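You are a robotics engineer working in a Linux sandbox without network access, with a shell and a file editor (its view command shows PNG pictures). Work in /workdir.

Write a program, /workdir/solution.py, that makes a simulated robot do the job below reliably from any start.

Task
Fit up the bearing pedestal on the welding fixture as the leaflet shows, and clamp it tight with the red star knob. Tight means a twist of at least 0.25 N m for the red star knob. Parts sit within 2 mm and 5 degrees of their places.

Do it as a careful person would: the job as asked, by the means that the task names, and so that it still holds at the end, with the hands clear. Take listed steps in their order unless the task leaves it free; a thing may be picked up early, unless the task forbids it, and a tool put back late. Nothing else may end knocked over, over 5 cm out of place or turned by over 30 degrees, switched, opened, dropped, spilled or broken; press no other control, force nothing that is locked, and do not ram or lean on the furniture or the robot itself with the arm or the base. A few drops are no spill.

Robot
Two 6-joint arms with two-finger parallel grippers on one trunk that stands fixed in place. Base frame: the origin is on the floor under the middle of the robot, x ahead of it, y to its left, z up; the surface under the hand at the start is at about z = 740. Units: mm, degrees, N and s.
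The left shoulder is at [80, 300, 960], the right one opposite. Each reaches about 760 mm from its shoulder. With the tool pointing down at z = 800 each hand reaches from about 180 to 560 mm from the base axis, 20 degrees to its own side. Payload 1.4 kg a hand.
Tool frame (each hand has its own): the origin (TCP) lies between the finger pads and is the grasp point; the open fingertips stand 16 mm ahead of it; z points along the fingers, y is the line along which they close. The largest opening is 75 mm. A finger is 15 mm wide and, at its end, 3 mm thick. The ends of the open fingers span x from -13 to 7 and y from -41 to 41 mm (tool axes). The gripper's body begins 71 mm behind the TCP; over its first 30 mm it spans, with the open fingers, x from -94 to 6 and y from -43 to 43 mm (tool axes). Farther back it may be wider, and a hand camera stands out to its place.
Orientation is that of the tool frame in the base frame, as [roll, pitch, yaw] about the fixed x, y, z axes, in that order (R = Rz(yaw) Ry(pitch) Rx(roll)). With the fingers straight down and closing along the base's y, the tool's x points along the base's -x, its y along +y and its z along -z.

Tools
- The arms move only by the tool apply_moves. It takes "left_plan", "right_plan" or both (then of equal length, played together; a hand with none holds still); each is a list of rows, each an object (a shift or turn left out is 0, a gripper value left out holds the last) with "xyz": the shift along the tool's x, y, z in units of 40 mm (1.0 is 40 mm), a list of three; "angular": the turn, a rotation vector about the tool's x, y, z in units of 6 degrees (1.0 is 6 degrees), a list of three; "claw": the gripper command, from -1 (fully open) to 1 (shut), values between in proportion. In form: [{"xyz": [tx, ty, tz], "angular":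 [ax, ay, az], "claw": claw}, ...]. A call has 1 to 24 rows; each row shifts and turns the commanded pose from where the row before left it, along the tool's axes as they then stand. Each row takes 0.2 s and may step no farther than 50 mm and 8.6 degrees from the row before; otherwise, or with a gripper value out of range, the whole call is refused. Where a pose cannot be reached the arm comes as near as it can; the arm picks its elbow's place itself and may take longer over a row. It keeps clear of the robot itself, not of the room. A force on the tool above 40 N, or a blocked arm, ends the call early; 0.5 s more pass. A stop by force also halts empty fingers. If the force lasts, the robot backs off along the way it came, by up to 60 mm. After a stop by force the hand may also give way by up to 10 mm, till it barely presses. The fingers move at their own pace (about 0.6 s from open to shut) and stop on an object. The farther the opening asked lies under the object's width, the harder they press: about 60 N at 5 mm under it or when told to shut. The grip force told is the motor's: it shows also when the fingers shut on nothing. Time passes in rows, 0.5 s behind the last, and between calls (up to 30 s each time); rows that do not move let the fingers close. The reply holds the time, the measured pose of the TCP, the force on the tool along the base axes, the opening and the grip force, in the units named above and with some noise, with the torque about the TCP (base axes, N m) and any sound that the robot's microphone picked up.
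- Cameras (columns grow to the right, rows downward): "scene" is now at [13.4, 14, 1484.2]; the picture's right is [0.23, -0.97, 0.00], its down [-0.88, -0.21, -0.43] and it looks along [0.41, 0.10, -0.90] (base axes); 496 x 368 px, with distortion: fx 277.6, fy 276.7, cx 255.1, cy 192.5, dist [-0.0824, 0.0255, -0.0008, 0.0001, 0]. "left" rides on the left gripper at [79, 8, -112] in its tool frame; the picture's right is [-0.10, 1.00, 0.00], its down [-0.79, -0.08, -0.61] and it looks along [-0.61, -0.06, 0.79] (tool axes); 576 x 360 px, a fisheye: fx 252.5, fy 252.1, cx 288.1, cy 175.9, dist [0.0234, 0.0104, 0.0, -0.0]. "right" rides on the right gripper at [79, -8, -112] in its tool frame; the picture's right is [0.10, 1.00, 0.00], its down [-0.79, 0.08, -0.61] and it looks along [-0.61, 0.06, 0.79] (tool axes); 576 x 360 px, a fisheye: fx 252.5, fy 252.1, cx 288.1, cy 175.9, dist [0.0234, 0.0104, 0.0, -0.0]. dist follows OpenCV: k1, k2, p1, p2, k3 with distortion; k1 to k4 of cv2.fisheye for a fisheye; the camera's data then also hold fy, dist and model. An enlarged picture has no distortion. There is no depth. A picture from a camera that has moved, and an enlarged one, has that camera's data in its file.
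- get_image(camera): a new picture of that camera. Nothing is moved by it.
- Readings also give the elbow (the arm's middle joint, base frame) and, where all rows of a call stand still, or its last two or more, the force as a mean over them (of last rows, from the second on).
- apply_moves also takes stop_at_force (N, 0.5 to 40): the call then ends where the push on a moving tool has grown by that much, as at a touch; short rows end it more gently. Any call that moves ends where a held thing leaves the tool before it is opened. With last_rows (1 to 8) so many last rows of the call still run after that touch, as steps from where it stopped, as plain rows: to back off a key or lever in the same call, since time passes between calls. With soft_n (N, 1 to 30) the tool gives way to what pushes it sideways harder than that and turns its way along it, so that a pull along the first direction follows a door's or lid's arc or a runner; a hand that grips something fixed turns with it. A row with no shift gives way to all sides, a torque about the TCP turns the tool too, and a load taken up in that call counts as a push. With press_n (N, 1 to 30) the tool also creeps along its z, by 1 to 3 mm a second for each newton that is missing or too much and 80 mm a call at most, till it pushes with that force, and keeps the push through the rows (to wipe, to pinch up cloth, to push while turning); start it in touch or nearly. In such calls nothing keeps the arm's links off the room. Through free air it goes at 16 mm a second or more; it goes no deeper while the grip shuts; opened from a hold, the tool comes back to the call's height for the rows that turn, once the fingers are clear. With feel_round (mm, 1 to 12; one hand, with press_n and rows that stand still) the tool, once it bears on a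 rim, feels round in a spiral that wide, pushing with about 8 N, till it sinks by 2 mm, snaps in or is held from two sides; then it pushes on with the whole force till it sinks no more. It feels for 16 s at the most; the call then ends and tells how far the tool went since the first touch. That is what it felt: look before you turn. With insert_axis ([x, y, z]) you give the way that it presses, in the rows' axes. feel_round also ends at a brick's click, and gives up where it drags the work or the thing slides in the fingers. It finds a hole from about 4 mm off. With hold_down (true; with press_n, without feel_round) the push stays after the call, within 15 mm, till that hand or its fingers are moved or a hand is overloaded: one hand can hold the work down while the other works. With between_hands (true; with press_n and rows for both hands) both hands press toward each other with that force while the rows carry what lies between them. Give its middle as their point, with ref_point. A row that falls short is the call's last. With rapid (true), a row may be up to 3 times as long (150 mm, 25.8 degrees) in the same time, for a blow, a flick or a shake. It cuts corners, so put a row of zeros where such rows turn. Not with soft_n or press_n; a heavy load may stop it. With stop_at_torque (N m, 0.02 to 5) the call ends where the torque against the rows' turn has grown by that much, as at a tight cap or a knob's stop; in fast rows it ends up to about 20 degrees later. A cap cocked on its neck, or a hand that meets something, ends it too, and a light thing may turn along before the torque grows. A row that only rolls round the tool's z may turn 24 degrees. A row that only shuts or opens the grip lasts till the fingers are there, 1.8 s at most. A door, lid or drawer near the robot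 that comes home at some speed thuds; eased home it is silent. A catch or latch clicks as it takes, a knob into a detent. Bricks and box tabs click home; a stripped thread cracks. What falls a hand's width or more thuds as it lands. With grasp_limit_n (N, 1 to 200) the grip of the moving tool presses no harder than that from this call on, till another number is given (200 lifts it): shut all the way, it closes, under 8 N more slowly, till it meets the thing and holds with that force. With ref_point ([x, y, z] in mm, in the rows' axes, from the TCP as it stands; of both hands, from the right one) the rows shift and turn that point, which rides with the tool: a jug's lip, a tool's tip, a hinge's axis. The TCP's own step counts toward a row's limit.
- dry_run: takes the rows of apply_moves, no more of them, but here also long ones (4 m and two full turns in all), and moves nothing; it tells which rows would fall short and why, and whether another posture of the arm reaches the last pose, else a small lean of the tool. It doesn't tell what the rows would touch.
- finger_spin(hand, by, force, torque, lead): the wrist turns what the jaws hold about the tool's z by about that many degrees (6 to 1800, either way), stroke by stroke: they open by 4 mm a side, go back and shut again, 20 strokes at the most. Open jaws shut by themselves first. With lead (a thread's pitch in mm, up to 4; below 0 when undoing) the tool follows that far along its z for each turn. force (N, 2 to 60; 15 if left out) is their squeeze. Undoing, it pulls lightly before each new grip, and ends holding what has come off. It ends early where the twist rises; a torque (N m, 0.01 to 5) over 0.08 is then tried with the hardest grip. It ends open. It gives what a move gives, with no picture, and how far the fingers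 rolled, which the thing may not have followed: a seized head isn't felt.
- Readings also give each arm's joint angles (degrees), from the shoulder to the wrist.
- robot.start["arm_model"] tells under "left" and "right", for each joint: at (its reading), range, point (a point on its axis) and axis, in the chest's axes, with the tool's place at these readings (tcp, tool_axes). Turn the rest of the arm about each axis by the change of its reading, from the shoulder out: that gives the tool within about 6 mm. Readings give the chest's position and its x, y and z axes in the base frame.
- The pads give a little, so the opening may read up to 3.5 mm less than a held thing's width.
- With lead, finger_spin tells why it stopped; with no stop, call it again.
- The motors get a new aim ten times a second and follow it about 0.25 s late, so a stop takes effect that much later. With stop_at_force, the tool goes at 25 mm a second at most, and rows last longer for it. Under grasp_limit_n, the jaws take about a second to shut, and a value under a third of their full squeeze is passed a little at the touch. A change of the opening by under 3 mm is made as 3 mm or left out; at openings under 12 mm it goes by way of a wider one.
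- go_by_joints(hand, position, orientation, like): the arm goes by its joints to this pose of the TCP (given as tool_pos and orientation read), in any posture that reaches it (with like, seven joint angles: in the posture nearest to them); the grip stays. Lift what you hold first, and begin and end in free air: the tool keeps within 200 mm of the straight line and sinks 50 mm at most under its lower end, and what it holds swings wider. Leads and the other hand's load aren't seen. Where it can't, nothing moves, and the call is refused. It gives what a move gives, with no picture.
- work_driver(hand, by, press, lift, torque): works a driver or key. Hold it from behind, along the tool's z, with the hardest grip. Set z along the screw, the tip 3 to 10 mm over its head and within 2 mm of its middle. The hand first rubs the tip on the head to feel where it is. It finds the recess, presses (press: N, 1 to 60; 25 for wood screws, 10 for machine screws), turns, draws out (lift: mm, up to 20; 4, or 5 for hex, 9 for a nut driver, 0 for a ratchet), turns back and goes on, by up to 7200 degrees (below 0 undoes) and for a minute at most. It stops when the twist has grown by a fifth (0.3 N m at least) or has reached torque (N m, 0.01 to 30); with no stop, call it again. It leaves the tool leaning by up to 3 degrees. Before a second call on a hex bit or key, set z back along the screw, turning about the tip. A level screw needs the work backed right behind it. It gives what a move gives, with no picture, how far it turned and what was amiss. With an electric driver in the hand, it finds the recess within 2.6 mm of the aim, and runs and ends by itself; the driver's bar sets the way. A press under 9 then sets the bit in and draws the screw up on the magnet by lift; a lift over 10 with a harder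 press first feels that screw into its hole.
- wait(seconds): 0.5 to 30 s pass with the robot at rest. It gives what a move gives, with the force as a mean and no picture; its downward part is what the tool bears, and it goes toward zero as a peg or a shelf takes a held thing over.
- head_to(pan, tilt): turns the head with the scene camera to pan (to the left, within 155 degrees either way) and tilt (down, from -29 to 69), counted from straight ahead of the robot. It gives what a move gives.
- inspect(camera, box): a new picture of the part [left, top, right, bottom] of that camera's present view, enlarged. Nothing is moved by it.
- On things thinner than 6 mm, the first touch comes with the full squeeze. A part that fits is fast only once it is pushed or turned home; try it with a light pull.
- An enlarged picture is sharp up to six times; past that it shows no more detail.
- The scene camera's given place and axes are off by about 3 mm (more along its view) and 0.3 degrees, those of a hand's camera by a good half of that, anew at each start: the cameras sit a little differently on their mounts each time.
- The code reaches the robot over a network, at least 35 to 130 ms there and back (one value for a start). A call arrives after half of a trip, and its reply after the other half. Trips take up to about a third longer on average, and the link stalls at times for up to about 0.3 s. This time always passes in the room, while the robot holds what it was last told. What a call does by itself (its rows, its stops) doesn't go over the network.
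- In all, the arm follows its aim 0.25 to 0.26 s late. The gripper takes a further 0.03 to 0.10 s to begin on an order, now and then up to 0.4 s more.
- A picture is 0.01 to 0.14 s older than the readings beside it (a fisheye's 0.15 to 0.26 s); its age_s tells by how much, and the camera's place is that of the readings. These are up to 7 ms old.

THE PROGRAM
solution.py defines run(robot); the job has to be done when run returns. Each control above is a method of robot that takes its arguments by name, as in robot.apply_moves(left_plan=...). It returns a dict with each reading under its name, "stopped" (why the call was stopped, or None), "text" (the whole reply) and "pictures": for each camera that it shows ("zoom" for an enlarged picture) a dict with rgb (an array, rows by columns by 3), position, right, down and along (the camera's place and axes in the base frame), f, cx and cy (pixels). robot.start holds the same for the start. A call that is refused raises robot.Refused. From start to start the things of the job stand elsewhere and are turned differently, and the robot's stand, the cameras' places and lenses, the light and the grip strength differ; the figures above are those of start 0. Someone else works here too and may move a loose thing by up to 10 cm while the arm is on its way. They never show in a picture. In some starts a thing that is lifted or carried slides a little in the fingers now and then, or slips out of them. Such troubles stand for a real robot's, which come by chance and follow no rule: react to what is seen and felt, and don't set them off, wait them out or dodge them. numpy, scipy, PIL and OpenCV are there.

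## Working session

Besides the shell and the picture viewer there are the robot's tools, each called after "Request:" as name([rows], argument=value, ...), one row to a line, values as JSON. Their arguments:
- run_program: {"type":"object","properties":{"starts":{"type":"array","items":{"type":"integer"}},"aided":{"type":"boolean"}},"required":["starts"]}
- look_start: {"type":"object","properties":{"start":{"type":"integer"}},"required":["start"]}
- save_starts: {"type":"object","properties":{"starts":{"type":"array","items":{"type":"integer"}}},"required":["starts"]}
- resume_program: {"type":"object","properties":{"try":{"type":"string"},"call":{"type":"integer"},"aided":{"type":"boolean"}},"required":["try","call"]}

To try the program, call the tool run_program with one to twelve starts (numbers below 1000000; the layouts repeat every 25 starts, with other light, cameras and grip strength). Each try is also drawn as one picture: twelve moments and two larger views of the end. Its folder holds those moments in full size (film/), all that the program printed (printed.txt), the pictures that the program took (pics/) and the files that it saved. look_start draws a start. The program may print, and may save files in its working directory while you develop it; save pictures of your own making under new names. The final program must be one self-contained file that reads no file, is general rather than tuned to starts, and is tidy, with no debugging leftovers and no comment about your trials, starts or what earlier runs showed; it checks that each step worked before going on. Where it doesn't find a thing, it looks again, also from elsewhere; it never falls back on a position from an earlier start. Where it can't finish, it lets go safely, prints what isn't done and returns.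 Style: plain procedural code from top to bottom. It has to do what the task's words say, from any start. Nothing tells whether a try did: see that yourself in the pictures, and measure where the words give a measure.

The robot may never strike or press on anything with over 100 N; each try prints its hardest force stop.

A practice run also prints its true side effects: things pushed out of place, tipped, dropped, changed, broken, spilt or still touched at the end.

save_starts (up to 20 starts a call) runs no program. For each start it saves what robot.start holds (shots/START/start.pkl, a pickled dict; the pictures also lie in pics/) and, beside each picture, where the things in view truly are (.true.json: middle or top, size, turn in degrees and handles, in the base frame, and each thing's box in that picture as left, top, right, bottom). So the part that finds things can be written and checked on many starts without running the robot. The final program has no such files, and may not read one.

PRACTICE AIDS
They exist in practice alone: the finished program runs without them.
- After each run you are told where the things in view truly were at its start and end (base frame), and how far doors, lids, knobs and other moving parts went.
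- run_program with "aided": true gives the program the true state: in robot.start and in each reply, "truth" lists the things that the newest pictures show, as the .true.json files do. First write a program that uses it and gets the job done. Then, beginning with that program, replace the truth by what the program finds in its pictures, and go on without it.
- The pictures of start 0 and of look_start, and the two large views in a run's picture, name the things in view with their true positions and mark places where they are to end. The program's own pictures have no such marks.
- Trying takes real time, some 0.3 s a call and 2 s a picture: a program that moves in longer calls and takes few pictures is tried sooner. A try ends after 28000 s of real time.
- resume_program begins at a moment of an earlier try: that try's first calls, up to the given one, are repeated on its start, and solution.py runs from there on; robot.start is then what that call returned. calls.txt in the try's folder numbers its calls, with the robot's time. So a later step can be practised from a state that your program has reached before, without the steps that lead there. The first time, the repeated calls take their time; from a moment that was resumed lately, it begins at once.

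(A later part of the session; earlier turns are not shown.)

```bash
cd /workdir/dev; cat seek.py job.py knob.py top.py dbg.py
```

```text
# ---------------------------------------------------------------- looking for things

AREA = ((200, 720), (-660, 560))
FIXTURE_HEIGHT = 35.5


def survey(robot):
    """A sharp picture of the whole work area from the head, and the camera's pose."""
    for hand in SIDE:
        park(robot, hand)
    take_in(robot.head_to(pan=0, tilt=58))
    lens = robot.get_image(camera="scene")["pictures"]["scene"]
    eye = camera_pose(lens)
    tiles = [close_up(robot, "scene", lens, eye, [(x + a, y + b, TABLE) for a in (-155, 155) for b in (-225, 225)])
             for x in (330, 590) for y in (360, -50, -460)]
    return stitched(tiles), eye


def spot(name, pic, eye):
    """Looks for a thing in a picture and notes where it stands, with the plates that wait in it."""
    waiting = {part: home for part, home in HOMES.get(name, {}).items() if part not in where}
    model = MODEL[name] + [solid for part, home in waiting.items() for solid in placed(MODEL[part], home)]
    level = FIXTURE_HEIGHT if name == "fixture" else 0.0
    merit, T = find_on_table(pic, eye, model, COLOUR[name], PERIOD[name], pose((0, 0, level)), solids_except(), AREA)
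    say('spot', name, round(merit, 2), None if T is None else np.r_[T[:3, 3], yaw_of(T)])
    if merit > 0.72:
        yaw = (yaw_of(T) + 180) % 180 - 180 if name == "fixture" else yaw_of(T)
        T = flat_pose(T[0, 3], T[1, 3], TABLE + level, yaw)
        believe(name, T, spread_of((3, 3, 0.4), (0.1, 0.1, 1.5)) * (name != "fixture"))
        for part, home in waiting.items():
            believe(part, T @ home, spread_of((3, 3, 0.4), (2.5 if name == "rack" else 0.1, 0.1, 1.5)))


def find_everything(robot):
    pic, eye = survey(robot)
    for name in ("fixture", "rack", "rest", "pin holder", "tip holder", "tray", "knob", "pad", "first pin", "second pin", "boss"):
        spot(name, pic, eye)


def seek(robot, name):
    pic, eye = survey(robot)
    spot(name, pic, eye)
    if name not in where:
        raise Setback(f"the {name} is nowhere to be seen")
# ---------------------------------------------------------------- handling the parts

# How far the arm gives, unseen by its readings, for each newton that presses on the tool.
GIVE = 0.12


def height_over(T, target):
    return T[2, 3] - target[2, 3]


def line_up(robot, hand, point, goal, tolerance):
    """Brings a frame that rides with the tool to its goal, going by the readings."""
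    goal = leaned(hand, goal, point)
    for _ in range(4):
        miss = gap(true_tool(hand) @ point, goal)
        if norm(miss[:2]) < tolerance and abs(miss[2]) < 1.5 and norm(miss[3:]) < 1.2:
            break
        glide(robot, hand, shifted(true_tool(hand, aim_of(hand)) @ point, miss) @ inv(point), 6)


def work_down(robot, hand, point, target, rim, bottom, pecks=()):
    """Lowers a frame that rides with the tool past a rim to a height over its target. Tells whether it got there.

    Where it catches, it is lifted and tried again a little to the side, once for each number in pecks."""
    arm, pecks, idle, way = arms[hand], list(pecks), 0, []
    lead = gap(true_tool(hand) @ point, true_tool(hand, aim_of(hand)) @ point)
    height, aimed_at, limit = height_over(true_tool(hand) @ point, target), target, 5.0

    def tool_for(level):
        return shifted(leaned(hand, raised(aimed_at, level), point), lead) @ inv(point)

    for _ in range(40):
        level = max(height - (6 if height > rim - 3 or idle else 10), bottom - 0.5 - 2 * idle)
        if steer(robot, hand, line_to(hand, [*way, tool_for(level)], 2.5), touching=True):
            raise Setback(f"the {hand} hand was stopped on its way down")
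        now, push, way = true_tool(hand) @ point, arm["force"][2], []
        before, height = height, height_over(now, target) + GIVE * max(push, 0)
        idle = idle + 1 if height > before - 1.5 else 0
        caught = push > limit or idle > 2
        miss = gap(now, leaned(hand, raised(aimed_at, height_over(now, target)), point))
        say('    down', round(height, 1), 'done' if height < bottom + (2.5 if caught or idle else 1.2) else f'stuck {int(caught)}', 'miss', miss[[0, 1, 5]], 'lead', lead[:3], 'F', arm['force'])
        if height < bottom + (2.5 if caught or idle else 1.2):
            return True
        if caught and not pecks:
            break
        if caught:
            way.append(tool_for(height + 9))
        lead = (lead + np.r_[0.7 * miss[:2], 0 if caught else 0.8 * (level - height), 0.5 * miss[3:]]).clip(-7, 7)
        if caught:
            k, idle, limit = pecks.pop(0), 0, limit + 1.5
            aimed_at = pose(0.65 * np.sqrt(k) * np.array([np.cos(2.4 * k), np.sin(2.4 * k), 0])) @ target
            way.append(tool_for(height + 9))
    return False


def take_hold(robot, name, plan):
    hand, arm = plan["hand"], arms[plan["hand"]]
    set_opening(robot, hand, 0)
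    say('gripped', name, arm['opening'], gap(true_tool(hand), where[name] @ plan["tool"]))
    if not 0.6 * plan["width"] < arm["opening"] < plan["width"] + 3:
        raise Setback(f"the fingers missed the {name}")
    held = inv(true_tool(hand)) @ where[name]
    arm.update(holds=name, grip=dict(plan, width=arm["opening"]))
    believe(name, held, spread_of(1.5, (1.5, 3, 1.5), inv(held)))


def let_go(robot, hand):
    arm, name = arms[hand], arms[hand]["holds"]
    steer(robot, hand, [arm["joints"]])
    T = place_of(name)
    set_opening(robot, hand, arm["grip"]["opening"])
    arm["holds"] = None
    believe(name, T, spread_of(0.7, 1.0))


def check_grip(robot, hand, others=None, focus=None):
    """Looks at how a part lies in the hand, and at other things."""
    name = arms[hand]["holds"]
    found = look(robot, hand, {**(others or {}), name: sliding(name)}, focus)
    if found[name] is False and not look(robot, hand, {name: sliding(name)})[name]:
        raise Setback(f"the {name} does not show in the hand")


def pick(robot, name, plan):
    hand, grip = plan["hand"], plan["tool"]
    top = np.vstack([corners_of(solid) for solid in MODEL[name]])[:, 2].max() - plan["tips"]
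    park(robot, "left" if hand == "right" else "right")
    travel(robot, hand, raised(where[name] @ grip, LIFT), plan["opening"])
    make_out(robot, hand, name, SHOVED)
    travel(robot, hand, raised(where[name] @ grip, top + 14))
    for attempt in range(3):
        if look(robot, hand, {name: SHOVED})[name] is False:
            raise Setback(f"the {name} has moved")
        work_down(robot, hand, np.eye(4), where[name] @ grip, top, top + 4)
        if work_down(robot, hand, np.eye(4), where[name] @ grip, top, 0, range(2 * attempt, 2 * attempt + 2)):
            break
        glide(robot, hand, raised(where[name] @ grip, top + 14))
    else:
        raise Setback(f"the fingers did not get round the {name}")
    line_up(robot, hand, np.eye(4), where[name] @ grip, 2.0)
    take_hold(robot, name, plan)
    glide(robot, hand, raised(true_tool(hand), LIFT), 6)
    check_grip(robot, hand)


def misfit(name):
    """How far a part is from its seat: sideways, in height, and in degrees."""
    miss = inv(where["fixture"] @ SEATS[name]) @ place_of(name)
    askew = abs((yaw_of(miss) + 90) % 180 - 90) if PERIOD[name] == 180 else 0.0
    return np.array([norm(miss[:2, 3]), abs(miss[2, 3]), max(lean_of(miss), askew)])


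def seated(name):
    return name in where and (misfit(name) < (4.5, 2.5, 4.5)).all()


def seat_of(name, height):
    """A part's seat, as the parts that take it up at that height really stand."""
    seat = where["fixture"] @ SEATS[name]
    hosts = [host for host, below in HOSTS.get(name, {}).items() if height <= below]
    seen = [gap(seat, min((where[host] @ T @ inv(SEATS[host]) @ SEATS[name] for T in alike(host)),
                          key=lambda T: norm(gap(seat, T)))) for host in hosts]
    return shifted(seat, np.mean(seen, 0) * (1, 1, 0, 0, 0, 1)) if seen else seat


def sight(robot, name, plan, rim):
    """Looks at a held part over a rim on the way to its seat, and tells its pose in that seat."""
    focus = np.vstack([outline_of(name, T, 8) for T in (place_of(name), raised(seat_of(name, rim), rim - 5))])
    hosts = {host: LEANING if host in SIDE_PLATES else None for host in HOSTS.get(name, {})}
    check_grip(robot, plan["hand"], {"fixture": None, **hosts}, focus)
    for host in hosts:
        if host in SIDE_PLATES and name == "first web" and not seated(host):
            raise Setback(f"the {host} leans")
    target = seat_of(name, rim) @ inv(where["fixture"] @ SEATS[name]) @ plan["target"]
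    say('  over', name, rim, gap(place_of(name), raised(target, rim)))
    return target


def come_over(robot, name, plan, rim):
    """Brings a held part down to just over a rim, and tells its pose in its seat."""
    target = sight(robot, name, plan, rim)
    if height_over(place_of(name), target) < rim + 7:
        return target
    work_down(robot, plan["hand"], where[name], target, rim, rim + 4.5)
    return sight(robot, name, plan, rim)


def withdraw(robot, hand):
    """Lets go, rises, and looks at how the part stands."""
    name = arms[hand]["holds"]
    let_go(robot, hand)
    glide(robot, hand, raised(true_tool(hand), LIFT), 5)
    make_out(robot, hand, name, UNSETTLED + LEANING * (name in SIDE_PLATES))


def put_in(robot, name, plan):
    hand, rims = plan["hand"], RIMS[name]
    travel(robot, hand, raised(plan["target"], rims[0] + 16) @ inv(where[name]))
    for rim, bottom in zip(rims, [r + 4.5 for r in rims[1:]] + [0]):
        for attempt in range(6):
            target = come_over(robot, name, plan, rim)
            if work_down(robot, hand, where[name], target, rim, bottom, range(3 * attempt, 3 * attempt + 3)):
                if bottom > 0:
                    break
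                check_grip(robot, hand, {"fixture": None})
                if height_over(place_of(name), target) < 3:
                    break
            glide(robot, hand, raised(true_tool(hand), 13), 5)
        else:
            raise Setback(f"the {name} would not go in")
    withdraw(robot, hand)


def put_down(robot, hand, target):
    """Sets a held part on the table, on the rest, or into its slot in the rack."""
    name = arms[hand]["holds"]
    slot = 14.0 if name in HOMES["rack"] else 0.0
    travel(robot, hand, raised(target, slot + 18) @ inv(where[name]))
    check_grip(robot, hand)
    work_down(robot, hand, where[name], target, slot, slot + 5)
    work_down(robot, hand, where[name], target, slot, -1.5, range(12 if slot else 0))
    withdraw(robot, hand)
# ---------------------------------------------------------------- the knob

# The twist to tighten to, in N m as read: the task's 0.25 with room for the friction in the readings.
TWIST = 0.7


def turn_knob(robot, hand, angle, pace, sink=0.0, **options):
    """Turns the held knob clockwise about the stud."""
    axis, start = where["fixture"], true_tool(hand, aim_of(hand))
    n = int(np.ceil(angle / pace))
    poses = [raised(axis @ flat_pose(0, 0, 0, -angle * k / n) @ inv(axis) @ start, -sink * k / n) for k in range(1, n + 1)]
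    return steer(robot, hand, list(joints_to_reach(hand, np.array(poses))[0]), touching=True, **options)


def knob_height(hand):
    return height_over(place_of("knob"), where["fixture"] @ SEATS["knob"]) + GIVE * arms[hand]["force"][2]


def holds_fast(robot, hand):
    """Tries the knob with a light pull."""
    low = knob_height(hand)
    for _ in range(8):
        steer(robot, hand, line_to(hand, [raised(true_tool(hand, aim_of(hand)), 3)], 3), touching=True)
        say('  pull', round(low, 1), round(knob_height(hand), 1), arms[hand]['force'])
        if knob_height(hand) > low + 5:
            return False
        if arms[hand]["force"][2] < -10:
            break
    return True


def start_knob(robot, plan):
    """Sets the knob on the stud and turns it till the thread has taken."""
    hand, rim = plan["hand"], RIMS["knob"][0]
    for _ in range(5):
        travel(robot, hand, raised(plan["target"], rim + 16) @ inv(where["knob"]))
        target = come_over(robot, "knob", plan, rim)
        work_down(robot, hand, where["knob"], target, rim, rim - 6)
        say('  on stud', knob_height(hand), gap(place_of("knob"), target))
        turn_knob(robot, hand, 60, 4, 1.0)
        if holds_fast(robot, hand):
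            return
    raise Setback("the knob's thread would not take")


def plan_stroke(hands):
    """The grip on the knob from which one of these hands can turn it farthest and best, and how far that is."""
    options, maps = [g for g in GRIPS["knob"] if g["opening"] > 60], clearance_maps("knob")
    cost = np.array([access(hand, where["knob"] @ ALL_ROUND, options, 0, maps) for hand in hands])
    worst = np.maximum.accumulate([np.roll(cost, k, 1)[:, ::6] for k in range(13)])
    merit = np.minimum(np.arange(13), np.arange(13) / 2 + 3)[:, None, None, None] - worst - [g["cost"] for g in options]
    merit[0] = -np.inf
    if not np.isfinite(merit.max()):
        raise Setback("the knob cannot be turned")
    steps, h, start, k = np.unravel_index(merit.argmax(), merit.shape)
    return dict(options[k], hand=hands[h], tool=ALL_ROUND[6 * start] @ options[k]["tool"], angle=10.0 * steps)


def tighten(robot, hand):
    """Turns on in small steps. Tells whether the knob holds against a firm twist and lags behind the aim."""
    firm = 0
    for _ in range(12):
        turn_knob(robot, hand, 3, 1)
        lag = gap(true_tool(hand, aim_of(hand)), true_tool(hand))[5]
        say('    twist', arms[hand]['torque'], 'lag', round(lag, 1))
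        firm = firm + 1 if arms[hand]["torque"][2] > TWIST and lag > 2.5 else 0
        if firm == 2:
            return True
    return False


def screw_down(robot):
    """Turns the knob, stroke by stroke, till it is tight."""
    plan = plan_stroke(list(SIDE))
    hand = plan["hand"]
    park(robot, "left" if hand == "right" else "right")
    travel(robot, hand, raised(where["knob"] @ plan["tool"], 30), plan["opening"])
    for stroke in range(60):
        if stroke % 2 == 0 and not look(robot, hand, {"fixture": None, "knob": spread_of((0.1, 0.1, 1), (0.1, 0.1, 8))})["knob"]:
            raise Setback("the knob does not show on the stud")
        glide(robot, hand, where["knob"] @ plan["tool"])
        line_up(robot, hand, np.eye(4), where["knob"] @ plan["tool"], 1.5)
        say('  stroke', stroke, hand, 'h', round(misfit("knob")[1], 2), describe(true_tool(hand)), plan['angle'])
        height, before = where["knob"][2, 3], yaw_of(where["knob"])
        take_hold(robot, "knob", plan)
        stopped = turn_knob(robot, hand, plan["angle"], 5, plan["angle"] / 240, stop_at_torque=0.35)
        if stopped and tighten(robot, hand):
            withdraw(robot, hand)
            return
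        let_go(robot, hand)
        yaw = yaw_of(where["knob"])
        T = flat_pose(*where["fixture"][:2, 3], height - (before - yaw) % 360 / 240, yaw)
        believe("knob", T, spread_of((0.3, 0.3, 0.5), (0.3, 0.3, 2)))
        plan = plan_stroke([hand])
    raise Setback("the knob would not come tight")
# ---------------------------------------------------------------- the job

STEPS = [*SEATS, "tightening"]
fitted = []


def share_out_pins():
    """Gives each pin the hole that it is easier to take it to."""
    pins, costs = ("first pin", "second pin"), []
    for _ in range(2):
        costs.append(sum(min(best_transfer(pin, GRIPS[pin], clearance_maps(pin))["cost"], 50) for pin in pins))
        if len(costs) == 1 or costs[0] < costs[1]:
            where[pins[0]], where[pins[1]] = where[pins[1]], where[pins[0]]


def fit(robot, name):
    """Takes a part to its place, or a step nearer to it. Tells whether it is in its place."""
    if name == "tightening":
        screw_down(robot)
        say('SEATED?', name, misfit("knob"))
        return True
    if name not in where:
        seek(robot, name)
    plan = plan_transfer(name)
    if not np.isfinite(plan["cost"]):
        raise Setback(f"the {name} cannot be reached")
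    say('PLAN', name, plan['hand'], describe(where[name] @ plan['tool']), describe(plan['target'] @ plan['tool']), round(plan['cost'], 1), plan['tips'], plan['opening'], plan['direct'], where[name][:3, 3])
    pick(robot, name, plan)
    if not plan["direct"]:
        put_down(robot, plan["hand"], plan["target"])
        return False
    if name == "knob":
        start_knob(robot, plan)
        withdraw(robot, plan["hand"])
        return True
    put_in(robot, name, plan)
    say('SEATED?', name, misfit(name), (inv(where["fixture"] @ SEATS[name]) @ where[name])[:3, 3])
    if not seated(name):
        raise Setback(f"the {name} does not sit right")
    return True


def free_hands(robot):
    """After a setback: sets down what is still held, and lifts the hands clear."""
    for hand, arm in arms.items():
        name = arm["holds"]
        if name and arm["opening"] < arm["grip"]["width"] - 3:
            print(f"The {name} has slipped out of the fingers.")
            arm["holds"] = None
            del where[name]
        elif name in fitted:
            withdraw(robot, hand)
        elif name:
            target = resting_place(hand)
            if target is None:
                raise Setback("still holding")
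            put_down(robot, hand, target)
        elif not arm["parked"]:
            set_opening(robot, hand, min(arm["opening"] + 4, 75))
            glide(robot, hand, raised(true_tool(hand), LIFT), 6)


def assemble(robot):
    for _ in range(32):
        if "first web" not in fitted:
            fitted[:] = [name for name in fitted if name not in SIDE_PLATES or seated(name)]
        name = next((name for name in STEPS if name not in fitted), None)
        if name is None:
            return
        try:
            if fit(robot, name):
                fitted.append(name)
        except Setback as setback:
            print(f"Trying again: {setback}.")
            free_hands(robot)


def run(robot):
    begin_tracking(robot.start)
    try:
        find_everything(robot)
        for hand in SIDE:
            calibrate(robot, hand)
            park(robot, hand)
        if "first pin" in where and "second pin" in where:
            share_out_pins()
        assemble(robot)
        for hand in SIDE:
            park(robot, hand)
    except (Setback, robot.Refused) as setback:
        print(f"Giving up: {setback}.")
    print("Not done:", [name for name in STEPS if name not in fitted])

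# ================= development only
import pickle, time
np.set_printoptions(precision=2, suppress=True, linewidth=200)
D = dict(n=0, log=[], t=0, calls=0, verbose=1, shots=[])
def describe(T):
    z=T[:3,2];y=T[:3,1];h=np.degrees(np.arctan2(-y[0],y[1]));t=np.degrees(np.arctan2(z[0]*np.cos(np.radians(h))+z[1]*np.sin(np.radians(h)),-z[2]));return round(h),round(t)
def say(*a, hush=False):
    if not hush: print(f"[{D['calls']}]", *a)
class Spy:
    def __init__(s, robot): s.r = robot; s.start = robot.start; s.Refused = robot.Refused
    def __getattr__(s, k):
        def call(**kw):
            r = getattr(s.r, k)(**kw); D['calls'] += k != 'dry_run'; D['last'] = r
            if r.get('stopped'): say('STOP', r['stopped'])
            if k not in ('get_image', 'inspect', 'dry_run'):
                D['moved'] = r
                for w in ('thud', 'click', 'crack', 'sound', 'heard'):
                    if w in r['text']: say('SOUND', [l for l in r['text'].split('\n') if w in l]); break
            return r
        return call
_observe = observe
def observe(hand, name, pics, upset=None):
    if len(pics) > 1:
        D['log'].append(dict(call=D['calls'], hand=hand, name=name, upset=upset, where=dict(where), doubt=doubt.astype(np.float32),
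            arms={h: {k: (v.copy() if hasattr(v, 'copy') else v) for k, v in a.items() if k != 'lens'} for h, a in arms.items()},
            pic=(pics[0]['position'], pics[0]['f'], pics[0]['cx'])))
    found = _observe(hand, name, pics, upset)
    if found is None: say('  hidden', name, hush=len(pics) < 2)
    if len(pics) > 1:
        pic, eye = pics[0], true_camera(hand); S = inv(eye) @ place_of(name)
        if 'dbg' not in pic: pic['dbg'] = (255 * (pic['rgb'] / 255.) ** .7).astype(np.uint8); pic['no'] = D['calls']
        for u in project(pic, carry(S, visible_edges(pic, MODEL[name], S, screens_for(name, eye), 4.0)[0])):
            pic['dbg'][int(round(u[1])), int(round(u[0]))] = (0, 255, 0) if found else (255, 0, 0)
        cv2.imwrite(f"v{pic['no']:04d}.jpg", pic['dbg'][::-1, ::-1, ::-1], [1, 92])
    return found
def checkpoint(tag, extra=None):
    pickle.dump((arms, where, doubt, D['calls'], list(fitted)), open(f'cp_{D["calls"]}.pkl', 'wb')); say('CHECKPOINT', tag, 't', round(D['moved']['t']), 'real', round(time.time() - D['t0']))
def restore(path):
    a, w, d, D['calls'], f = pickle.load(open(path, 'rb')); arms.update(a); where.update(w); doubt[:] = d; fitted[:] = f
D['t0'] = time.time()
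_fit = fit
def fit(robot, name):
    if 'moved' in D: checkpoint(name)
    D['fails'] = D.get('fails', 0) + 1
    if D['fails'] > len(fitted) + 7 + D.get('spare', 0): raise SystemError('too many')
    return _fit(robot, name)
_survey = survey
def survey(robot):
    pic, eye = _survey(robot); pickle.dump((pic, eye, dict(where)), open(f'survey_{D["calls"]}.pkl', 'wb')); return pic, eye
_run = run
def run(robot):
    robot = Spy(robot)
    try:
        if RESUME:
            restore(RESUME); assemble(robot)
            for hand in SIDE: park(robot, hand)
        else: _run(robot)
    except SystemError as e: print('ABORT', e)
    finally: pickle.dump(D['log'], open('looks.pkl', 'wb'))
    print(('.' * 99 + '\n') * 30, 'END', D['calls'], 'real', round(time.time() - D['t0']), 'fitted', len(fitted))
RESUME = None
```

```bash
cd /workdir; for s in 10 13 15 29; do echo "=== $s"; grep -v '^\.\.\.' runs/025_start$s/printed.txt | grep -E 'Trying|Giving|STOP|SOUND|CHECKPOINT|PLAN|ABORT|slipped|SEATED|spot' | cut -c1-200; done
```

```text
=== 10
[10] spot fixture 1.1 [526.95 -63.92 776.22  89.79]
[10] spot rack 1.03 [ 530.98 -298.43  740.59  -96.54]
[10] spot rest 0.97 [480.54 210.   740.33 -98.57]
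[10] spot pin holder 1.13 [ 370.44 -309.01  740.     89.92]
[10] spot tip holder 1.1 [437.42 387.04 740.23  89.52]
[10] spot tray 0.88 [598.72 397.47 739.6   89.36]
[10] spot knob 0.92 [357.59 -18.2  739.86   3.32]
[10] spot pad 1.11 [319.97  80.32 740.    -0.  ]
[10] spot first pin 1.09 [ 658.13 -163.57  739.54    0.  ]
[10] spot second pin 1.03 [ 438.42 -115.37  740.03   -0.  ]
[10] spot boss 1.05 [304.07 201.04 739.82  -0.  ]
[35] CHECKPOINT first pin t 84 real 107
[35] PLAN first pin left (0, 30) (-80, 30) 3.0 18.5 40 True [ 438.42 -115.37  740.  ]
[73] SEATED? first pin [1.26 0.65 0.65] [1.1  0.61 0.65]
[73] CHECKPOINT second pin t 144 real 166
[73] PLAN second pin right (10, 35) (50, 35) 1.7 18.5 40 True [ 658.13 -163.57  740.  ]
[118] SEATED? second pin [1.1  0.36 0.99] [-1.01  0.43  0.36]
[118] CHECKPOINT foot plate t 219 real 231
[118] PLAN foot plate right (81, 50) (90, 50) 3.6 -7 72 True [433.08 217.16 760.  ]
[164] SEATED? foot plate [1.22 0.2  0.2 ] [-1.18 -0.29  0.2 ]
[164] CHECKPOINT first side plate t 288 real 302
[164] PLAN first side plate right (-7, 25) (0, 25) 1.0 42 50.0 True [ 599.54 -306.29  745.  ]
[206] SEATED? first side plate [0.73 0.64 0.5 ] [-0.72 -0.12  0.64]
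[206] CHECKPOINT second side plate t 351 real 358
[206] PLAN second side plate right (-7, 20) (0, 20) 0.7 42 50.0 True [ 553.84 -301.05  745.  ]
[242] SEATED? second side plate [0.43 0.85 0.51] [-0.33 -0.27  0.85]
[242] CHECKPOINT first web t 402 real 416
[242] PLAN first web right (-7, 30) (90, 30) 3.2 26 70 True [ 508.13 -295.81  745.  ]
[286] SEATED? first web [1.78 0.27 1.79] [0.02 1.78 0.27]
[286] CHECKPOINT second web t 470 real 497
[286] PLAN second web right (-7, 25) (90, 25) 1.2 26 70 True [ 462.43 -290.57  745.  ]
[331] SEATED? second web [0.85 0.98 3.08] [ 0.48 -0.71 -0.98]
[331] CHECKPOINT top plate t 537 real 582
[331] PLAN top plate left (-99, 45) (-90, 45) 3.2 -7 72 True [528.   202.85 760.  ]
[379] SEATED? top plate [5.64 6.63 0.25] [2.97 4.79 6.63]
Trying again: the top plate does not sit right.
[381] CHECKPOINT top plate t 621 real 681
[381] PLAN top plate right (90, 30) (90, 30) 1.9 -7 72 True [531.73 -66.91 846.13]
[400] STOP stopped in row 12 (right hand): the force on the tool passed its limit at 40 N (the readings are from after the stop); the commanded pose is now the measured one
Trying again: the right hand met something.
Giving up: still holding.
=== 13
[10] spot fixture 1.1 [470.31  38.39 775.29  89.65]
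[10] spot rack 1.08 [ 473.62 -248.57  739.91  -96.69]
[10] spot rest 0.98 [402.17 327.53 740.12 -83.88]
[10] spot pin holder 1.13 [ 313.31 -205.48  739.72   89.63]
[10] spot tip holder 1.08 [382.62 489.05 740.01  89.38]
[10] spot tray 0.84 [542.55 498.96 739.72  89.67]
[10] spot knob 0.94 [594.38 292.26 740.01  45.45]
[10] spot pad 1.15 [259.65 -93.73 739.77   0.  ]
[10] spot first pin 1.06 [619.97  -1.52 739.96   0.  ]
[10] spot second pin 0.88 [558.44 -23.38 740.06   0.  ]
[10] spot boss 0.9 [342.75  43.58 739.99   0.  ]
[33] CHECKPOINT first pin t 80 real 104
[33] PLAN first pin left (-30, 40) (-60, 40) 2.2 18.5 40 True [619.97  -1.52 740.  ]
Trying again: the first pin is not where it was.
[41] CHECKPOINT first pin t 101 real 119
[52] spot first pin 0.65 [581.41  58.82 739.86   0.  ]
Trying again: the first pin is nowhere to be seen.
[52] CHECKPOINT first pin t 113 real 130
[60] spot first pin 0.65 [579.15  71.72 739.83   0.  ]
Trying again: the first pin is nowhere to be seen.
[60] CHECKPOINT first pin t 115 real 135
[68] spot first pin 0.73 [581.58  58.97 739.9   -0.  ]
[68] PLAN first pin left (-20, 30) (-80, 30) 1.2 18.5 40 True [581.58  58.97 740.  ]
Trying again: the first pin is not where it was.
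[86] CHECKPOINT first pin t 153 real 174
[96] spot first pin 0.71 [580.02  71.   739.98   0.  ]
Trying again: the first pin is nowhere to be seen.
[96] CHECKPOINT first pin t 162 real 183
[104] spot first pin 0.68 [581.6   58.6  739.89   0.  ]
Trying again: the first pin is nowhere to be seen.
[104] CHECKPOINT first pin t 165 real 188
[112] spot first pin 0.67 [581.7   58.97 739.92   0.  ]
Trying again: the first pin is nowhere to be seen.
[112] CHECKPOINT first pin t 167 real 193
ABORT too many
=== 15
[10] spot fixture 1.1 [522.9  -60.36 774.69  89.97]
[10] spot rack 1.04 [ 500.01 -286.37  739.57  -87.36]
[10] spot rest 0.95 [ 512.85  230.26  739.83 -121.82]
[10] spot pin holder 1.06 [ 367.17 -304.54  739.69   90.12]
[10] spot tip holder 1.1 [432.32 388.7  740.    -0.13]
[10] spot tray 0.82 [589.71 399.11 740.    90.14]
[10] spot knob 0.89 [304.2  132.99 739.96  35.03]
[10] spot pad 1.15 [339.52 -68.02 740.26  -0.  ]
[10] spot first pin 1.02 [ 379.95 -404.61  740.03   -0.  ]
[10] spot second pin 0.97 [ 608.   -382.86  740.08   -0.  ]
[10] spot boss 1.03 [377.09  16.78 740.11   0.  ]
[34] CHECKPOINT first pin t 82 real 106
[34] PLAN first pin right (-10, 40) (-40, 40) 2.3 18.5 40 True [ 608.   -382.86  740.  ]
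[84] SEATED? first pin [0.58 0.73 0.87] [-0.28  0.51  0.73]
[84] CHECKPOINT second pin t 159 real 190
[84] PLAN second pin right (-20, 10) (-60, 10) 0.7 18.5 40 True [ 379.95 -404.61  740.  ]
[124] SEATED? second pin [0.4  0.41 0.7 ] [0.21 0.34 0.41]
[124] CHECKPOINT foot plate t 218 real 242
[124] PLAN foot plate left (58, 50) (-90, 50) 3.8 -7 72 True [472.07 255.57 760.  ]
[146] STOP stopped in row 9 (left hand): the held thing left the tool; the commanded pose is now the measured one
[146] SOUND ['heard: thud']
Trying again: the left hand met something.
The foot plate has slipped out of the fingers.
[146] CHECKPOINT foot plate t 259 real 275
[156] spot foot plate 0.61 [727.37 -57.1  740.35  91.76]
Trying again: the foot plate is nowhere to be seen.
[156] CHECKPOINT foot plate t 266 real 284
[164] spot foot plate 0.59 [727.47 -60.28 740.27  91.6 ]
Trying again: the foot plate is nowhere to be seen.
[164] CHECKPOINT foot plate t 270 real 290
[172] spot foot plate 0.62 [727.38 -57.09 740.35  91.82]
Trying again: the foot plate is nowhere to be seen.
[172] CHECKPOINT foot plate t 274 real 297
[180] spot foot plate 0.61 [727.38 -57.05 740.34  91.79]
Trying again: the foot plate is nowhere to be seen.
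[180] CHECKPOINT foot plate t 278 real 304
[188] spot foot plate 0.6 [727.36 -57.03 740.33  91.81]
Trying again: the foot plate is nowhere to be seen.
[188] CHECKPOINT foot plate t 282 real 312
[196] spot foot plate 0.6 [727.37 -57.05 740.33  91.77]
Trying again: the foot plate is nowhere to be seen.
[196] CHECKPOINT foot plate t 286 real 318
ABORT too many
=== 29
[10] spot fixture 1.06 [471.63 -57.47 776.96  90.05]
[10] spot rack 1.06 [ 492.42 -343.77  741.05 -110.03]
[10] spot rest 0.96 [467.09 239.54 740.76 -72.01]
[10] spot pin holder 1.12 [ 315.98 -304.82  740.28   90.13]
[10] spot tip holder 1.04 [379.95 396.27 740.12   0.13]
[10] spot tray 1.07 [541.33 406.98 739.39  90.02]
[10] spot knob 0.86 [254.68 180.01 739.99  54.04]
[10] spot pad 1.04 [571.12  11.19 739.83  -0.  ]
[10] spot first pin 1.03 [ 570.32 -223.14  739.95   -0.  ]
[10] spot second pin 1.0 [ 366.23 -177.09  739.93    0.  ]
[10] spot boss 1.06 [591.77  96.78 739.99  -0.  ]
[35] CHECKPOINT first pin t 76 real 97
[35] PLAN first pin right (10, 15) (80, 15) 0.6 18.5 40 True [ 570.32 -223.14  740.  ]
[75] SEATED? first pin [0.96 0.79 0.79] [-0.95 -0.14  0.79]
[75] CHECKPOINT second pin t 136 real 160
[75] PLAN second pin right (20, 5) (-50, 5) 0.5 18.5 40 True [ 366.23 -177.09  740.  ]
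[114] SEATED? second pin [0.92 0.52 0.47] [0.11 0.92 0.52]
[114] CHECKPOINT foot plate t 192 real 216
[114] PLAN foot plate left (-72, 30) (-90, 30) 3.5 -7 72 True [421.44 224.71 760.  ]
[136] STOP stopped in row 6 (left hand): the held thing left the tool; the commanded pose is now the measured one
Trying again: the left hand met something.
The foot plate has slipped out of the fingers.
[136] CHECKPOINT foot plate t 232 real 248
[146] spot foot plate 0.58 [ 723.9  -164.39  740.23  173.11]
Trying again: the foot plate is nowhere to be seen.
[146] CHECKPOINT foot plate t 240 real 258
[154] spot foot plate 0.62 [ 685.33 -175.53  739.77   89.92]
Trying again: the foot plate is nowhere to be seen.
[154] CHECKPOINT foot plate t 244 real 265
[162] spot foot plate 0.62 [ 685.33 -175.47  739.77   89.92]
Trying again: the foot plate is nowhere to be seen.
[162] CHECKPOINT foot plate t 248 real 272
[170] spot foot plate 0.63 [ 685.28 -175.57  739.81   90.07]
Trying again: the foot plate is nowhere to be seen.
[170] CHECKPOINT foot plate t 252 real 279
[178] spot foot plate 0.59 [ 724.39 -164.47  740.23  173.17]
Trying again: the foot plate is nowhere to be seen.
[178] CHECKPOINT foot plate t 256 real 286
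[186] spot foot plate 0.61 [ 685.33 -175.6   739.78   89.94]
Trying again: the foot plate is nowhere to be seen.
[186] CHECKPOINT foot plate t 260 real 292
ABORT too many
```

```bash
cd /workdir; ls runs/025_start13 runs/025_start13/film | head -60; grep -v '^\.\.\.' runs/025_start13/printed.txt | sed -n 12,40p | cut -c1-200; echo; grep -v '^\.\.\.' runs/025_start10/printed.txt | awk '/CHECKPOINT top plate/{f=1} f' | cut -c1-180
```

```text
runs/025_start13:
calls.txt
cp_104.pkl
cp_112.pkl
cp_33.pkl
cp_41.pkl
cp_52.pkl
cp_60.pkl
cp_86.pkl
cp_96.pkl
film
film.png
looks.pkl
pics
printed.txt
solution.py
survey_10.pkl
survey_104.pkl
survey_112.pkl
survey_52.pkl
survey_60.pkl
survey_68.pkl
survey_96.pkl
v0039.jpg
v0074.jpg
v0077.jpg
v0081.jpg
v0084.jpg

runs/025_start13/film:
00_0s.png
01_11s.png
02_36s.png
03_51s.png
04_61s.png
05_87s.png
06_101s.png
07_115s.png
08_125s.png
09_147s.png
10_165s.png
11_168s.png
[33] CHECKPOINT first pin t 80 real 104
[33] PLAN first pin left (-30, 40) (-60, 40) 2.2 18.5 40 True [619.97  -1.52 740.  ]
[39]   see left first pin 0.06 [-1.7  -1.16 -0.37 -0.03 -0.    0.09] 
Trying again: the first pin is not where it was.
[41] CHECKPOINT first pin t 101 real 119
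[52] spot first pin 0.65 [581.41  58.82 739.86   0.  ]
Trying again: the first pin is nowhere to be seen.
[52] CHECKPOINT first pin t 113 real 130
[60] spot first pin 0.65 [579.15  71.72 739.83   0.  ]
Trying again: the first pin is nowhere to be seen.
[60] CHECKPOINT first pin t 115 real 135
[68] spot first pin 0.73 [581.58  58.97 739.9   -0.  ]
[68] PLAN first pin left (-20, 30) (-80, 30) 1.2 18.5 40 True [581.58  58.97 740.  ]
[74]   see left first pin 0.12 [-7.72  2.67 -0.11  0.01  0.    0.  ] UP
[77]   see left first pin 0.11 [-2.01  0.9  -0.14 -0.01 -0.01 -0.  ] 
[81]   see left first pin 0.18 [ 9.34  5.93  0.28  0.05 -0.02  0.01] UP
[84]   see left first pin 0.15 [-7.71  3.04 -0.47  0.01  0.09  0.  ] 
Trying again: the first pin is not where it was.
[86] CHECKPOINT first pin t 153 real 174
[96] spot first pin 0.71 [580.02  71.   739.98   0.  ]
Trying again: the first pin is nowhere to be seen.
[96] CHECKPOINT first pin t 162 real 183
[104] spot first pin 0.68 [581.6   58.6  739.89   0.  ]
Trying again: the first pin is nowhere to be seen.
[104] CHECKPOINT first pin t 165 real 188
[112] spot first pin 0.67 [581.7   58.97 739.92   0.  ]
Trying again: the first pin is nowhere to be seen.
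[112] CHECKPOINT first pin t 167 real 193
ABORT too many

[331] CHECKPOINT top plate t 537 real 582
[331] PLAN top plate left (-99, 45) (-90, 45) 3.2 -7 72 True [528.   202.85 760.  ]
[340]   see left top plate 0.78 [-1.44  0.45  2.14 -0.15  0.52  0.09] 
[343]   see left top plate 0.81 [ 0.65  0.29 -0.02  0.04 -0.14 -0.04] UP
[344]     down 22.4 stuck 0 miss [0.41 2.35 0.18] lead [-0.4  -0.87 -0.62] F [-0.01  0.93  0.77]
[345]     down 16.9 done miss [0.72 2.43 0.24] lead [-0.11  0.78 -1.39] F [-6.56 -0.94  1.6 ]
[346]     down 12.4 stuck 0 miss [0.11 1.2  0.36] lead [ 0.57  3.22 -1.58] F [-0.7  -0.17  2.76]
[347]     down 5.9 stuck 0 miss [-0.79  1.01  0.28] lead [ 0.65  4.05 -2.96] F [-2.6  -0.63  2.17]
[348]     down 0.2 done miss [0.24 0.74 0.25] lead [ 0.1   4.76 -2.5 ] F [-0.48 -0.38  2.25]
[349] gripped top plate 57.8 [ 0.24  0.4   0.47 -0.07  0.22  0.21]
[352]   see left top plate 0.86 [-1.02 -0.22  0.04 -0.04  0.03 -0.06] 
[357]   see left fixture 0.92 [-0.19  0.23  0.79  0.1  -0.12 -0.01] 
[357]   see left first side plate 0.5 [ 0.06  0.25  0.2  -0.18 -0.01  0.04] 
[357]   see left second side plate 0.7 [ 0.36  0.48  0.21 -0.3   0.11  0.02] 
[357]   see left top plate 0.84 [ 0.05 -0.05 -0.   -0.05 -0.05  0.1 ] 
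[357]   over top plate 42.8 [ 1.96 -0.23 -8.57 -0.31 -0.66 -0.01]
[358]     down 46.1 done miss [-0.65  0.24 -0.29] lead [ 1.13  1.44 -0.62] F [11.74 -5.76 -1.04]
[360]   see left fixture 0.93 [ 0.13 -0.04  0.11  0.07 -0.08  0.02] 
[360]   see left first side plate 0.58 [ 0.03 -0.01 -0.02 -0.33  0.01  0.12] UP
[360]   see left second side plate 0.65 [-0.04 -0.02 -0.08 -0.53  0.01  0.06] UP
[360]   see left top plate 0.84 [ 0.01 -0.   -0.01  0.    0.    0.04] 
[360]   over top plate 42.8 [-0.83  0.18 -3.74  0.09 -0.12 -0.29]
[361]     down 41.9 stuck 0 miss [-0.11 -0.26 -0.3 ] lead [0.51 1.61 0.39] F [11.27 -5.22 -1.11]
[362]     down 37.5 stuck 0 miss [-0.66  0.06 -0.34] lead [ 0.43  1.43 -0.69] F [ 9.79 -5.03 -1.03]
[363]     down 31.4 stuck 0 miss [-1.42  0.24 -0.32] lead [-0.03  1.47 -1.95] F [-7.54  3.14 -2.7 ]
[364]     down 20.7 stuck 0 miss [-0.12 -0.69 -0.31] lead [-1.03  1.64 -5.11] F [ 5.17 -2.44 -0.85]
[365]     down 15.6 stuck 0 miss [-1.09 -0.46 -0.15] lead [-1.11  1.15 -4.58] F [-0.67  0.65  0.53]
[366]     down 10.9 done miss [-0.74 -0.12 -0.14] lead [-1.88  0.83 -7.  ] F [-1.06  1.45 -0.1 ]
[368]   see left fixture 0.71 [-0.17  0.14  0.23  0.07 -0.22  0.04] 
[368]   see left first side plate 0.65 [ 0.13 -0.14  0.27 -0.5   0.13  0.01] UP
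[368]   see left second side plate 0.71 [ 0.19  0.27  0.03  0.08 -0.03 -0.1 ] UP
[368]   see left top plate 0.87 [ 0.22 -0.01 -0.02  0.02  0.02 -0.06] UP
[368]   over top plate 5.5 [-0.71 -0.08 -5.96 -0.03  0.19 -0.24]
[369]     down 6.1 stuck 0 miss [-1.28 -0.19 -0.32] lead [-2.63  0.68 -8.31] F [-0.26  0.67  0.78]
[370]     down 5.1 stuck 1 miss [-0.21  2.55  0.18] lead [-3.53  0.55 -7.  ] F [0.79 1.62 5.13]
[371]     down 3.4 stuck 0 miss [0.55 1.37 0.37] lead [-3.67  2.33 -7.  ] F [ 0.2  -0.03  0.76]
[372]     down 1.2 done miss [0.52 1.08 0.44] lead [-3.29  3.3  -7.  ] F [ 4.1  -2.02  1.69]
[374]   see left fixture 0.9 [-0.1   0.08  0.05  0.    0.02 -0.03] 
[374]   see left top plate 0.87 [ 0.02 -0.09 -0.12 -0.03  0.01  0.07] 
[379]   see left top plate 0.79 [-1.1   0.08 -2.48 -0.49  0.84  0.23] 
[379] SEATED? top plate [5.64 6.63 0.25] [2.97 4.79 6.63]
Trying again: the top plate does not sit right.
[381] CHECKPOINT top plate t 621 real 681
[381] PLAN top plate right (90, 30) (90, 30) 1.9 -7 72 True [531.73 -66.91 846.13]
[390]   see right top plate 0.7 [-1.32 -0.52 -0.14 -0.16 -0.25 -0.13] 
[393]   see right top plate 0.74 [-0.76 -0.2  -0.31 -0.14  0.16  0.09] UP
[394]     down 20.0 stuck 0 miss [ 0.71 -0.74 -0.19] lead [-0.43  1.05  0.29] F [7.83 2.16 0.85]
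[395]     down 18.9 done miss [-0.13 -1.03 -0.17] lead [ 0.07  0.54 -0.29] F [4.61 1.88 1.47]
[396]     down 15.2 stuck 0 miss [-0.17 -1.38  0.12] lead [-0.08 -0.45 -2.56] F [-6.07 -2.27 -0.32]
[397]     down 9.7 stuck 0 miss [ 0.44 -1.19  0.25] lead [-0.2  -1.42 -4.53] F [-2.78 -1.3   1.39]
[398]     down 0.7 done miss [ 1.33 -0.75  0.28] lead [ 0.1  -2.25 -4.94] F [1.61 0.39 1.67]
[399] gripped top plate 57.8 [ 0.68 -1.01  0.71 -0.04 -0.28  0.22]
[400] STOP stopped in row 12 (right hand): the force on the tool passed its limit at 40 N (the readings are from after the stop); the commanded pose is now the measured one
Trying again: the right hand met something.
Giving up: still holding.
Not done: ['top plate', 'boss', 'pad', 'knob', 'tightening']
 END 400 real 710 fitted 7
```

```bash
cd /workdir; cat dev/vm.py dev/off.py dev/lib.py dev/layouts.py dev/ins.py; cat /tmp/t.py; cat /tmp/s.py; sed -n 1,45p runs/025_start13/calls.txt | cut -c1-200
```

```text
import sys,glob,cv2
sys.path.insert(0,'/workdir/dev')
from mont import mont
# usage: vm.py RUN:calls [RUN:calls ...] cols width
ims=[];labels=[]
for spec in sys.argv[1:-2]:
    d,calls=spec.split(':'); d=d.replace('_','_start') if 'start' not in d else d
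    fs=sorted(glob.glob(f'/workdir/runs/{d}/v*.jpg'))
    for w in calls.split(','):
        f=min(fs,key=lambda f:abs(int(f.split('/v')[-1][:-4])-int(w))); ims.append(cv2.imread(f)[:,:,::-1]); labels.append(d.split('start')[1]+':'+f[-8:-4])
mont(ims,min(len(ims),int(sys.argv[-2])),w=int(sys.argv[-1]),labels=labels)
# offline: the library plus loaders for a run's pictures
import re,glob,json,pickle,time
_s=''.join(open(f'/workdir/dev/{f}.py').read()+'\n\n' for f in 'head geo edge models kin track find plan move seek job knob top'.split())
def say(*a,**k): pass
exec(_s)
import sys; sys.path.insert(0,'/workdir/dev')
from mont import mont,gam
np.set_printoptions(precision=2,suppress=True,linewidth=200)
def load_pic(f):
    p=json.load(open(f[:-4]+'.json')); p['rgb']=cv2.imread(f)[:,:,::-1].copy(); return p
def restore(path):
    a,w,d,n,f=pickle.load(open(path,'rb'))[:5]; arms.update(a); where.clear(); where.update(w); doubt[:]=d; fitted[:]=f
def overlay(pic,model,S,scr=(),im=None,col=(0,255,0)):
    im=gam(pic['rgb'],.7) if im is None else im
    for u in project(pic,carry(S,visible_edges(pic,model,S,scr,3.0)[0])): im[int(round(u[1])),int(round(u[0]))]=col
    return im
def describe(T):
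    z=T[:3,2];y=T[:3,1];h=np.degrees(np.arctan2(-y[0],y[1]));t=np.degrees(np.arctan2(z[0]*np.cos(np.radians(h))+z[1]*np.sin(np.radians(h)),-z[2]));return round(h),round(t)
exec(open('/workdir/dev/meas.py').read()); exec(open('/workdir/dev/layouts.py').read())
for _f in 'models kin find track plan'.split(): exec(open(f'/workdir/dev/{_f}.py').read())
TN={'fixture':('fixture',0),'rack':('plate holder',0),'rest':('plate rest',0),'pin holder':('pin holder',0),'tip holder':('tip holder',0),'tray':('scrap tray',0),'knob':('red star knob',0),'pad':('copper clamp pad',0),'first pin':('locating pin',0),'second pin':('locating pin',1),'boss':('turned boss',0),'foot plate':('foot plate',0),'top plate':('top plate',0),'first side plate':('side plate',1),'second side plate':('side plate',0),'first web':('cross web',1),'second web':('cross web',0)}
def setup(i):
    begin_tracking(pickle.load(open(f'/workdir/shots/{i}/start.pkl','rb')));lay=layout(i)
    for n,(k,j) in TN.items():
        if k in lay and j<len(lay[k]): where[n]=lay[k][j]
    arms['right']['error'][:12]=[-14,0,0,0,0,-.5,0,0,0,-2.6,-2.7,-4]
    arms['left']['error'][:12]=[4,0,-5,0,-1,0,0,0,0,.9,.5,0]
def describe(T):
    z=T[:3,2];y=T[:3,1];h=np.degrees(np.arctan2(-y[0],y[1]));t=np.degrees(np.arctan2(z[0]*np.cos(np.radians(h))+z[1]*np.sin(np.radians(h)),-z[2]));return round(h),round(t)
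import json,glob
def layout(i):
    T={}
    for c in ('scene','left','right'):
        for t in json.load(open(f'/workdir/shots/{i}/pics/000_{c}.true.json'))['things']:
            T[(t['name'],tuple(t['centre']))]=t
    out={}
    for (n,c),t in T.items(): out.setdefault(n,[]).append(flat_pose(c[0],c[1],t['foot_top_z'][0],t['yaw']))
    tip=out['tip holder'][0] if 'tip holder' in out else out['new tip'][0]
    f=out['fixture']=[flat_pose(tip[0,3]+90,tip[1,3]-450,775.5,-90)]
    for n in('side plate','cross web'): out[n].sort(key=lambda T:T[0,3])
    out.setdefault('plate holder',[out['side plate'][0]@flat_pose(0,-23,-5)])
    out.setdefault('plate rest',[out['foot plate'][0]@flat_pose(0,48,-20)])
    out.setdefault('pin holder',[flat_pose(f[0][0,3]-155,f[0][1,3]-245,740,-90)])
    out.setdefault('tip holder',[flat_pose(f[0][0,3]-90,f[0][1,3]+450,740,-90)])
    out.setdefault('scrap tray',[flat_pose(f[0][0,3]+70,f[0][1,3]+460,740,-90)])
    return out
import re,glob,sys
for f in sorted(glob.glob(f'/workdir/runs/{sys.argv[1]}*/printed.txt')):
    print(f.split('/')[-2]); out=''
    for l in open(f):
        m=re.match(r'\[(\d+)\] PLAN (.*?) (left|right) (\(.*?\)) (\(.*?\))',l)
        if m:
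            if out: print(out[:330])
            n=m.group(2); out=f" {m.group(1)} {''.join(w[0] for w in n.split()) if ' ' in n else n} {m.group(3)[0]}{m.group(5).replace(' ','')}:"
        if 'gripped' in l and 'knob' not in l: out+=' G'
        if ' over ' in l and not out.endswith('|'): out+=' |'
        m=re.match(r'\[\d+\]\s+down (\S+) (stuck \d+|done).*\[([^\]]*)\]\s*$',l)
        if m:
            fz=float(m.group(3).split()[2]); s=m.group(2)
            if s!='stuck 0' or fz>7: out+=f" {float(m.group(1)):.0f}{'*' if s[-1] in '123456789' else '.' if s=='done' else ''}/{fz:.0f}"
        if 'Trying' in l: out+=' !!'+l[14:50].strip()
    print(out[:330])
exec(open('/workdir/dev/lib.py').read());import time
for i in map(int,sys.argv[1:]):
    setup(i);out='';t0=time.time()
    for n in SEATS:
        if n not in where: out+=n+' ?; ';continue
        for k in range(2):
            p=plan_transfer(n)
            if not np.isfinite(p['cost']): out+=n+' FAIL; ';break
            out+=f"{''.join(w[0] for w in n.split()) if ' ' in n else n}:{p['hand'][0]}{describe(p['tool'])[1]}/{p['cost']:.0f}{'F' if p['width']==6 else ''}{'' if p['direct'] else '>>'} "
            if p['direct']: break
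            where[n]=p['target']
        where[n]=where['fixture']@SEATS[n]
    print(i,where['fixture'][:2,3],round(time.time()-t0),out)
exec(open('/workdir/dev/off.py').read())
out=[]
def say(*a): out.append(f"{a[1][:7]} {a[2]}")
for i in (1,3,4,5,7,8):
    f=sorted(glob.glob(f'/workdir/runs/024_start{i}/survey_*.pkl'),key=lambda f:int(f.split('_')[-1][:-4]))[0]
    pic,eye,_=pickle.load(open(f,'rb')); where.clear(); out.clear(); t=time.time()
    for name in ("fixture", "rack", "rest", "pin holder", "tip holder", "tray", "knob", "pad", "first pin", "second pin", "boss"): spot(name,pic,eye)
    fp=[]
    for n in ('first pin','boss','pad','knob','top plate','foot plate'):
        m,T=find_on_table(pic,eye,MODEL[n],COLOUR[n],PERIOD[n],np.eye(4),solids_except(),AREA); fp.append(f"{n[:5]} {m:.2f}")
    print(i,' '.join(out),'| false:',' '.join(fp),round(time.time()-t))
1 5.3 s apply_moves
2 10.6 s apply_moves
3 11.7 s head_to
4 11.8 s get_image
5 11.9 s inspect
6 12.0 s inspect
7 12.1 s inspect
8 12.2 s inspect
9 12.3 s inspect
10 12.4 s inspect
11 30.5 s apply_moves
12 35.6 s apply_moves
13 37.4 s apply_moves
14 37.5 s inspect
15 37.8 s get_image
16 41.0 s apply_moves
17 41.2 s get_image
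18 45.6 s apply_moves
19 45.7 s get_image
20 50.9 s apply_moves
21 53.2 s apply_moves
22 54.6 s apply_moves
23 56.0 s apply_moves
24 61.1 s apply_moves
25 63.7 s apply_moves
26 63.8 s inspect
27 64.1 s get_image
28 67.5 s apply_moves
29 67.5 s get_image
30 72.0 s apply_moves
31 72.1 s get_image
32 77.2 s apply_moves
33 79.8 s apply_moves
34 82.1 s apply_moves
35 87.1 s apply_moves
36 91.3 s apply_moves
37 94.1 s apply_moves
38 94.2 s get_image
39 94.4 s inspect
40 97.9 s apply_moves
41 101.1 s apply_moves
42 106.2 s apply_moves
43 110.2 s apply_moves
44 111.6 s apply_moves
45 112.7 s head_to
```

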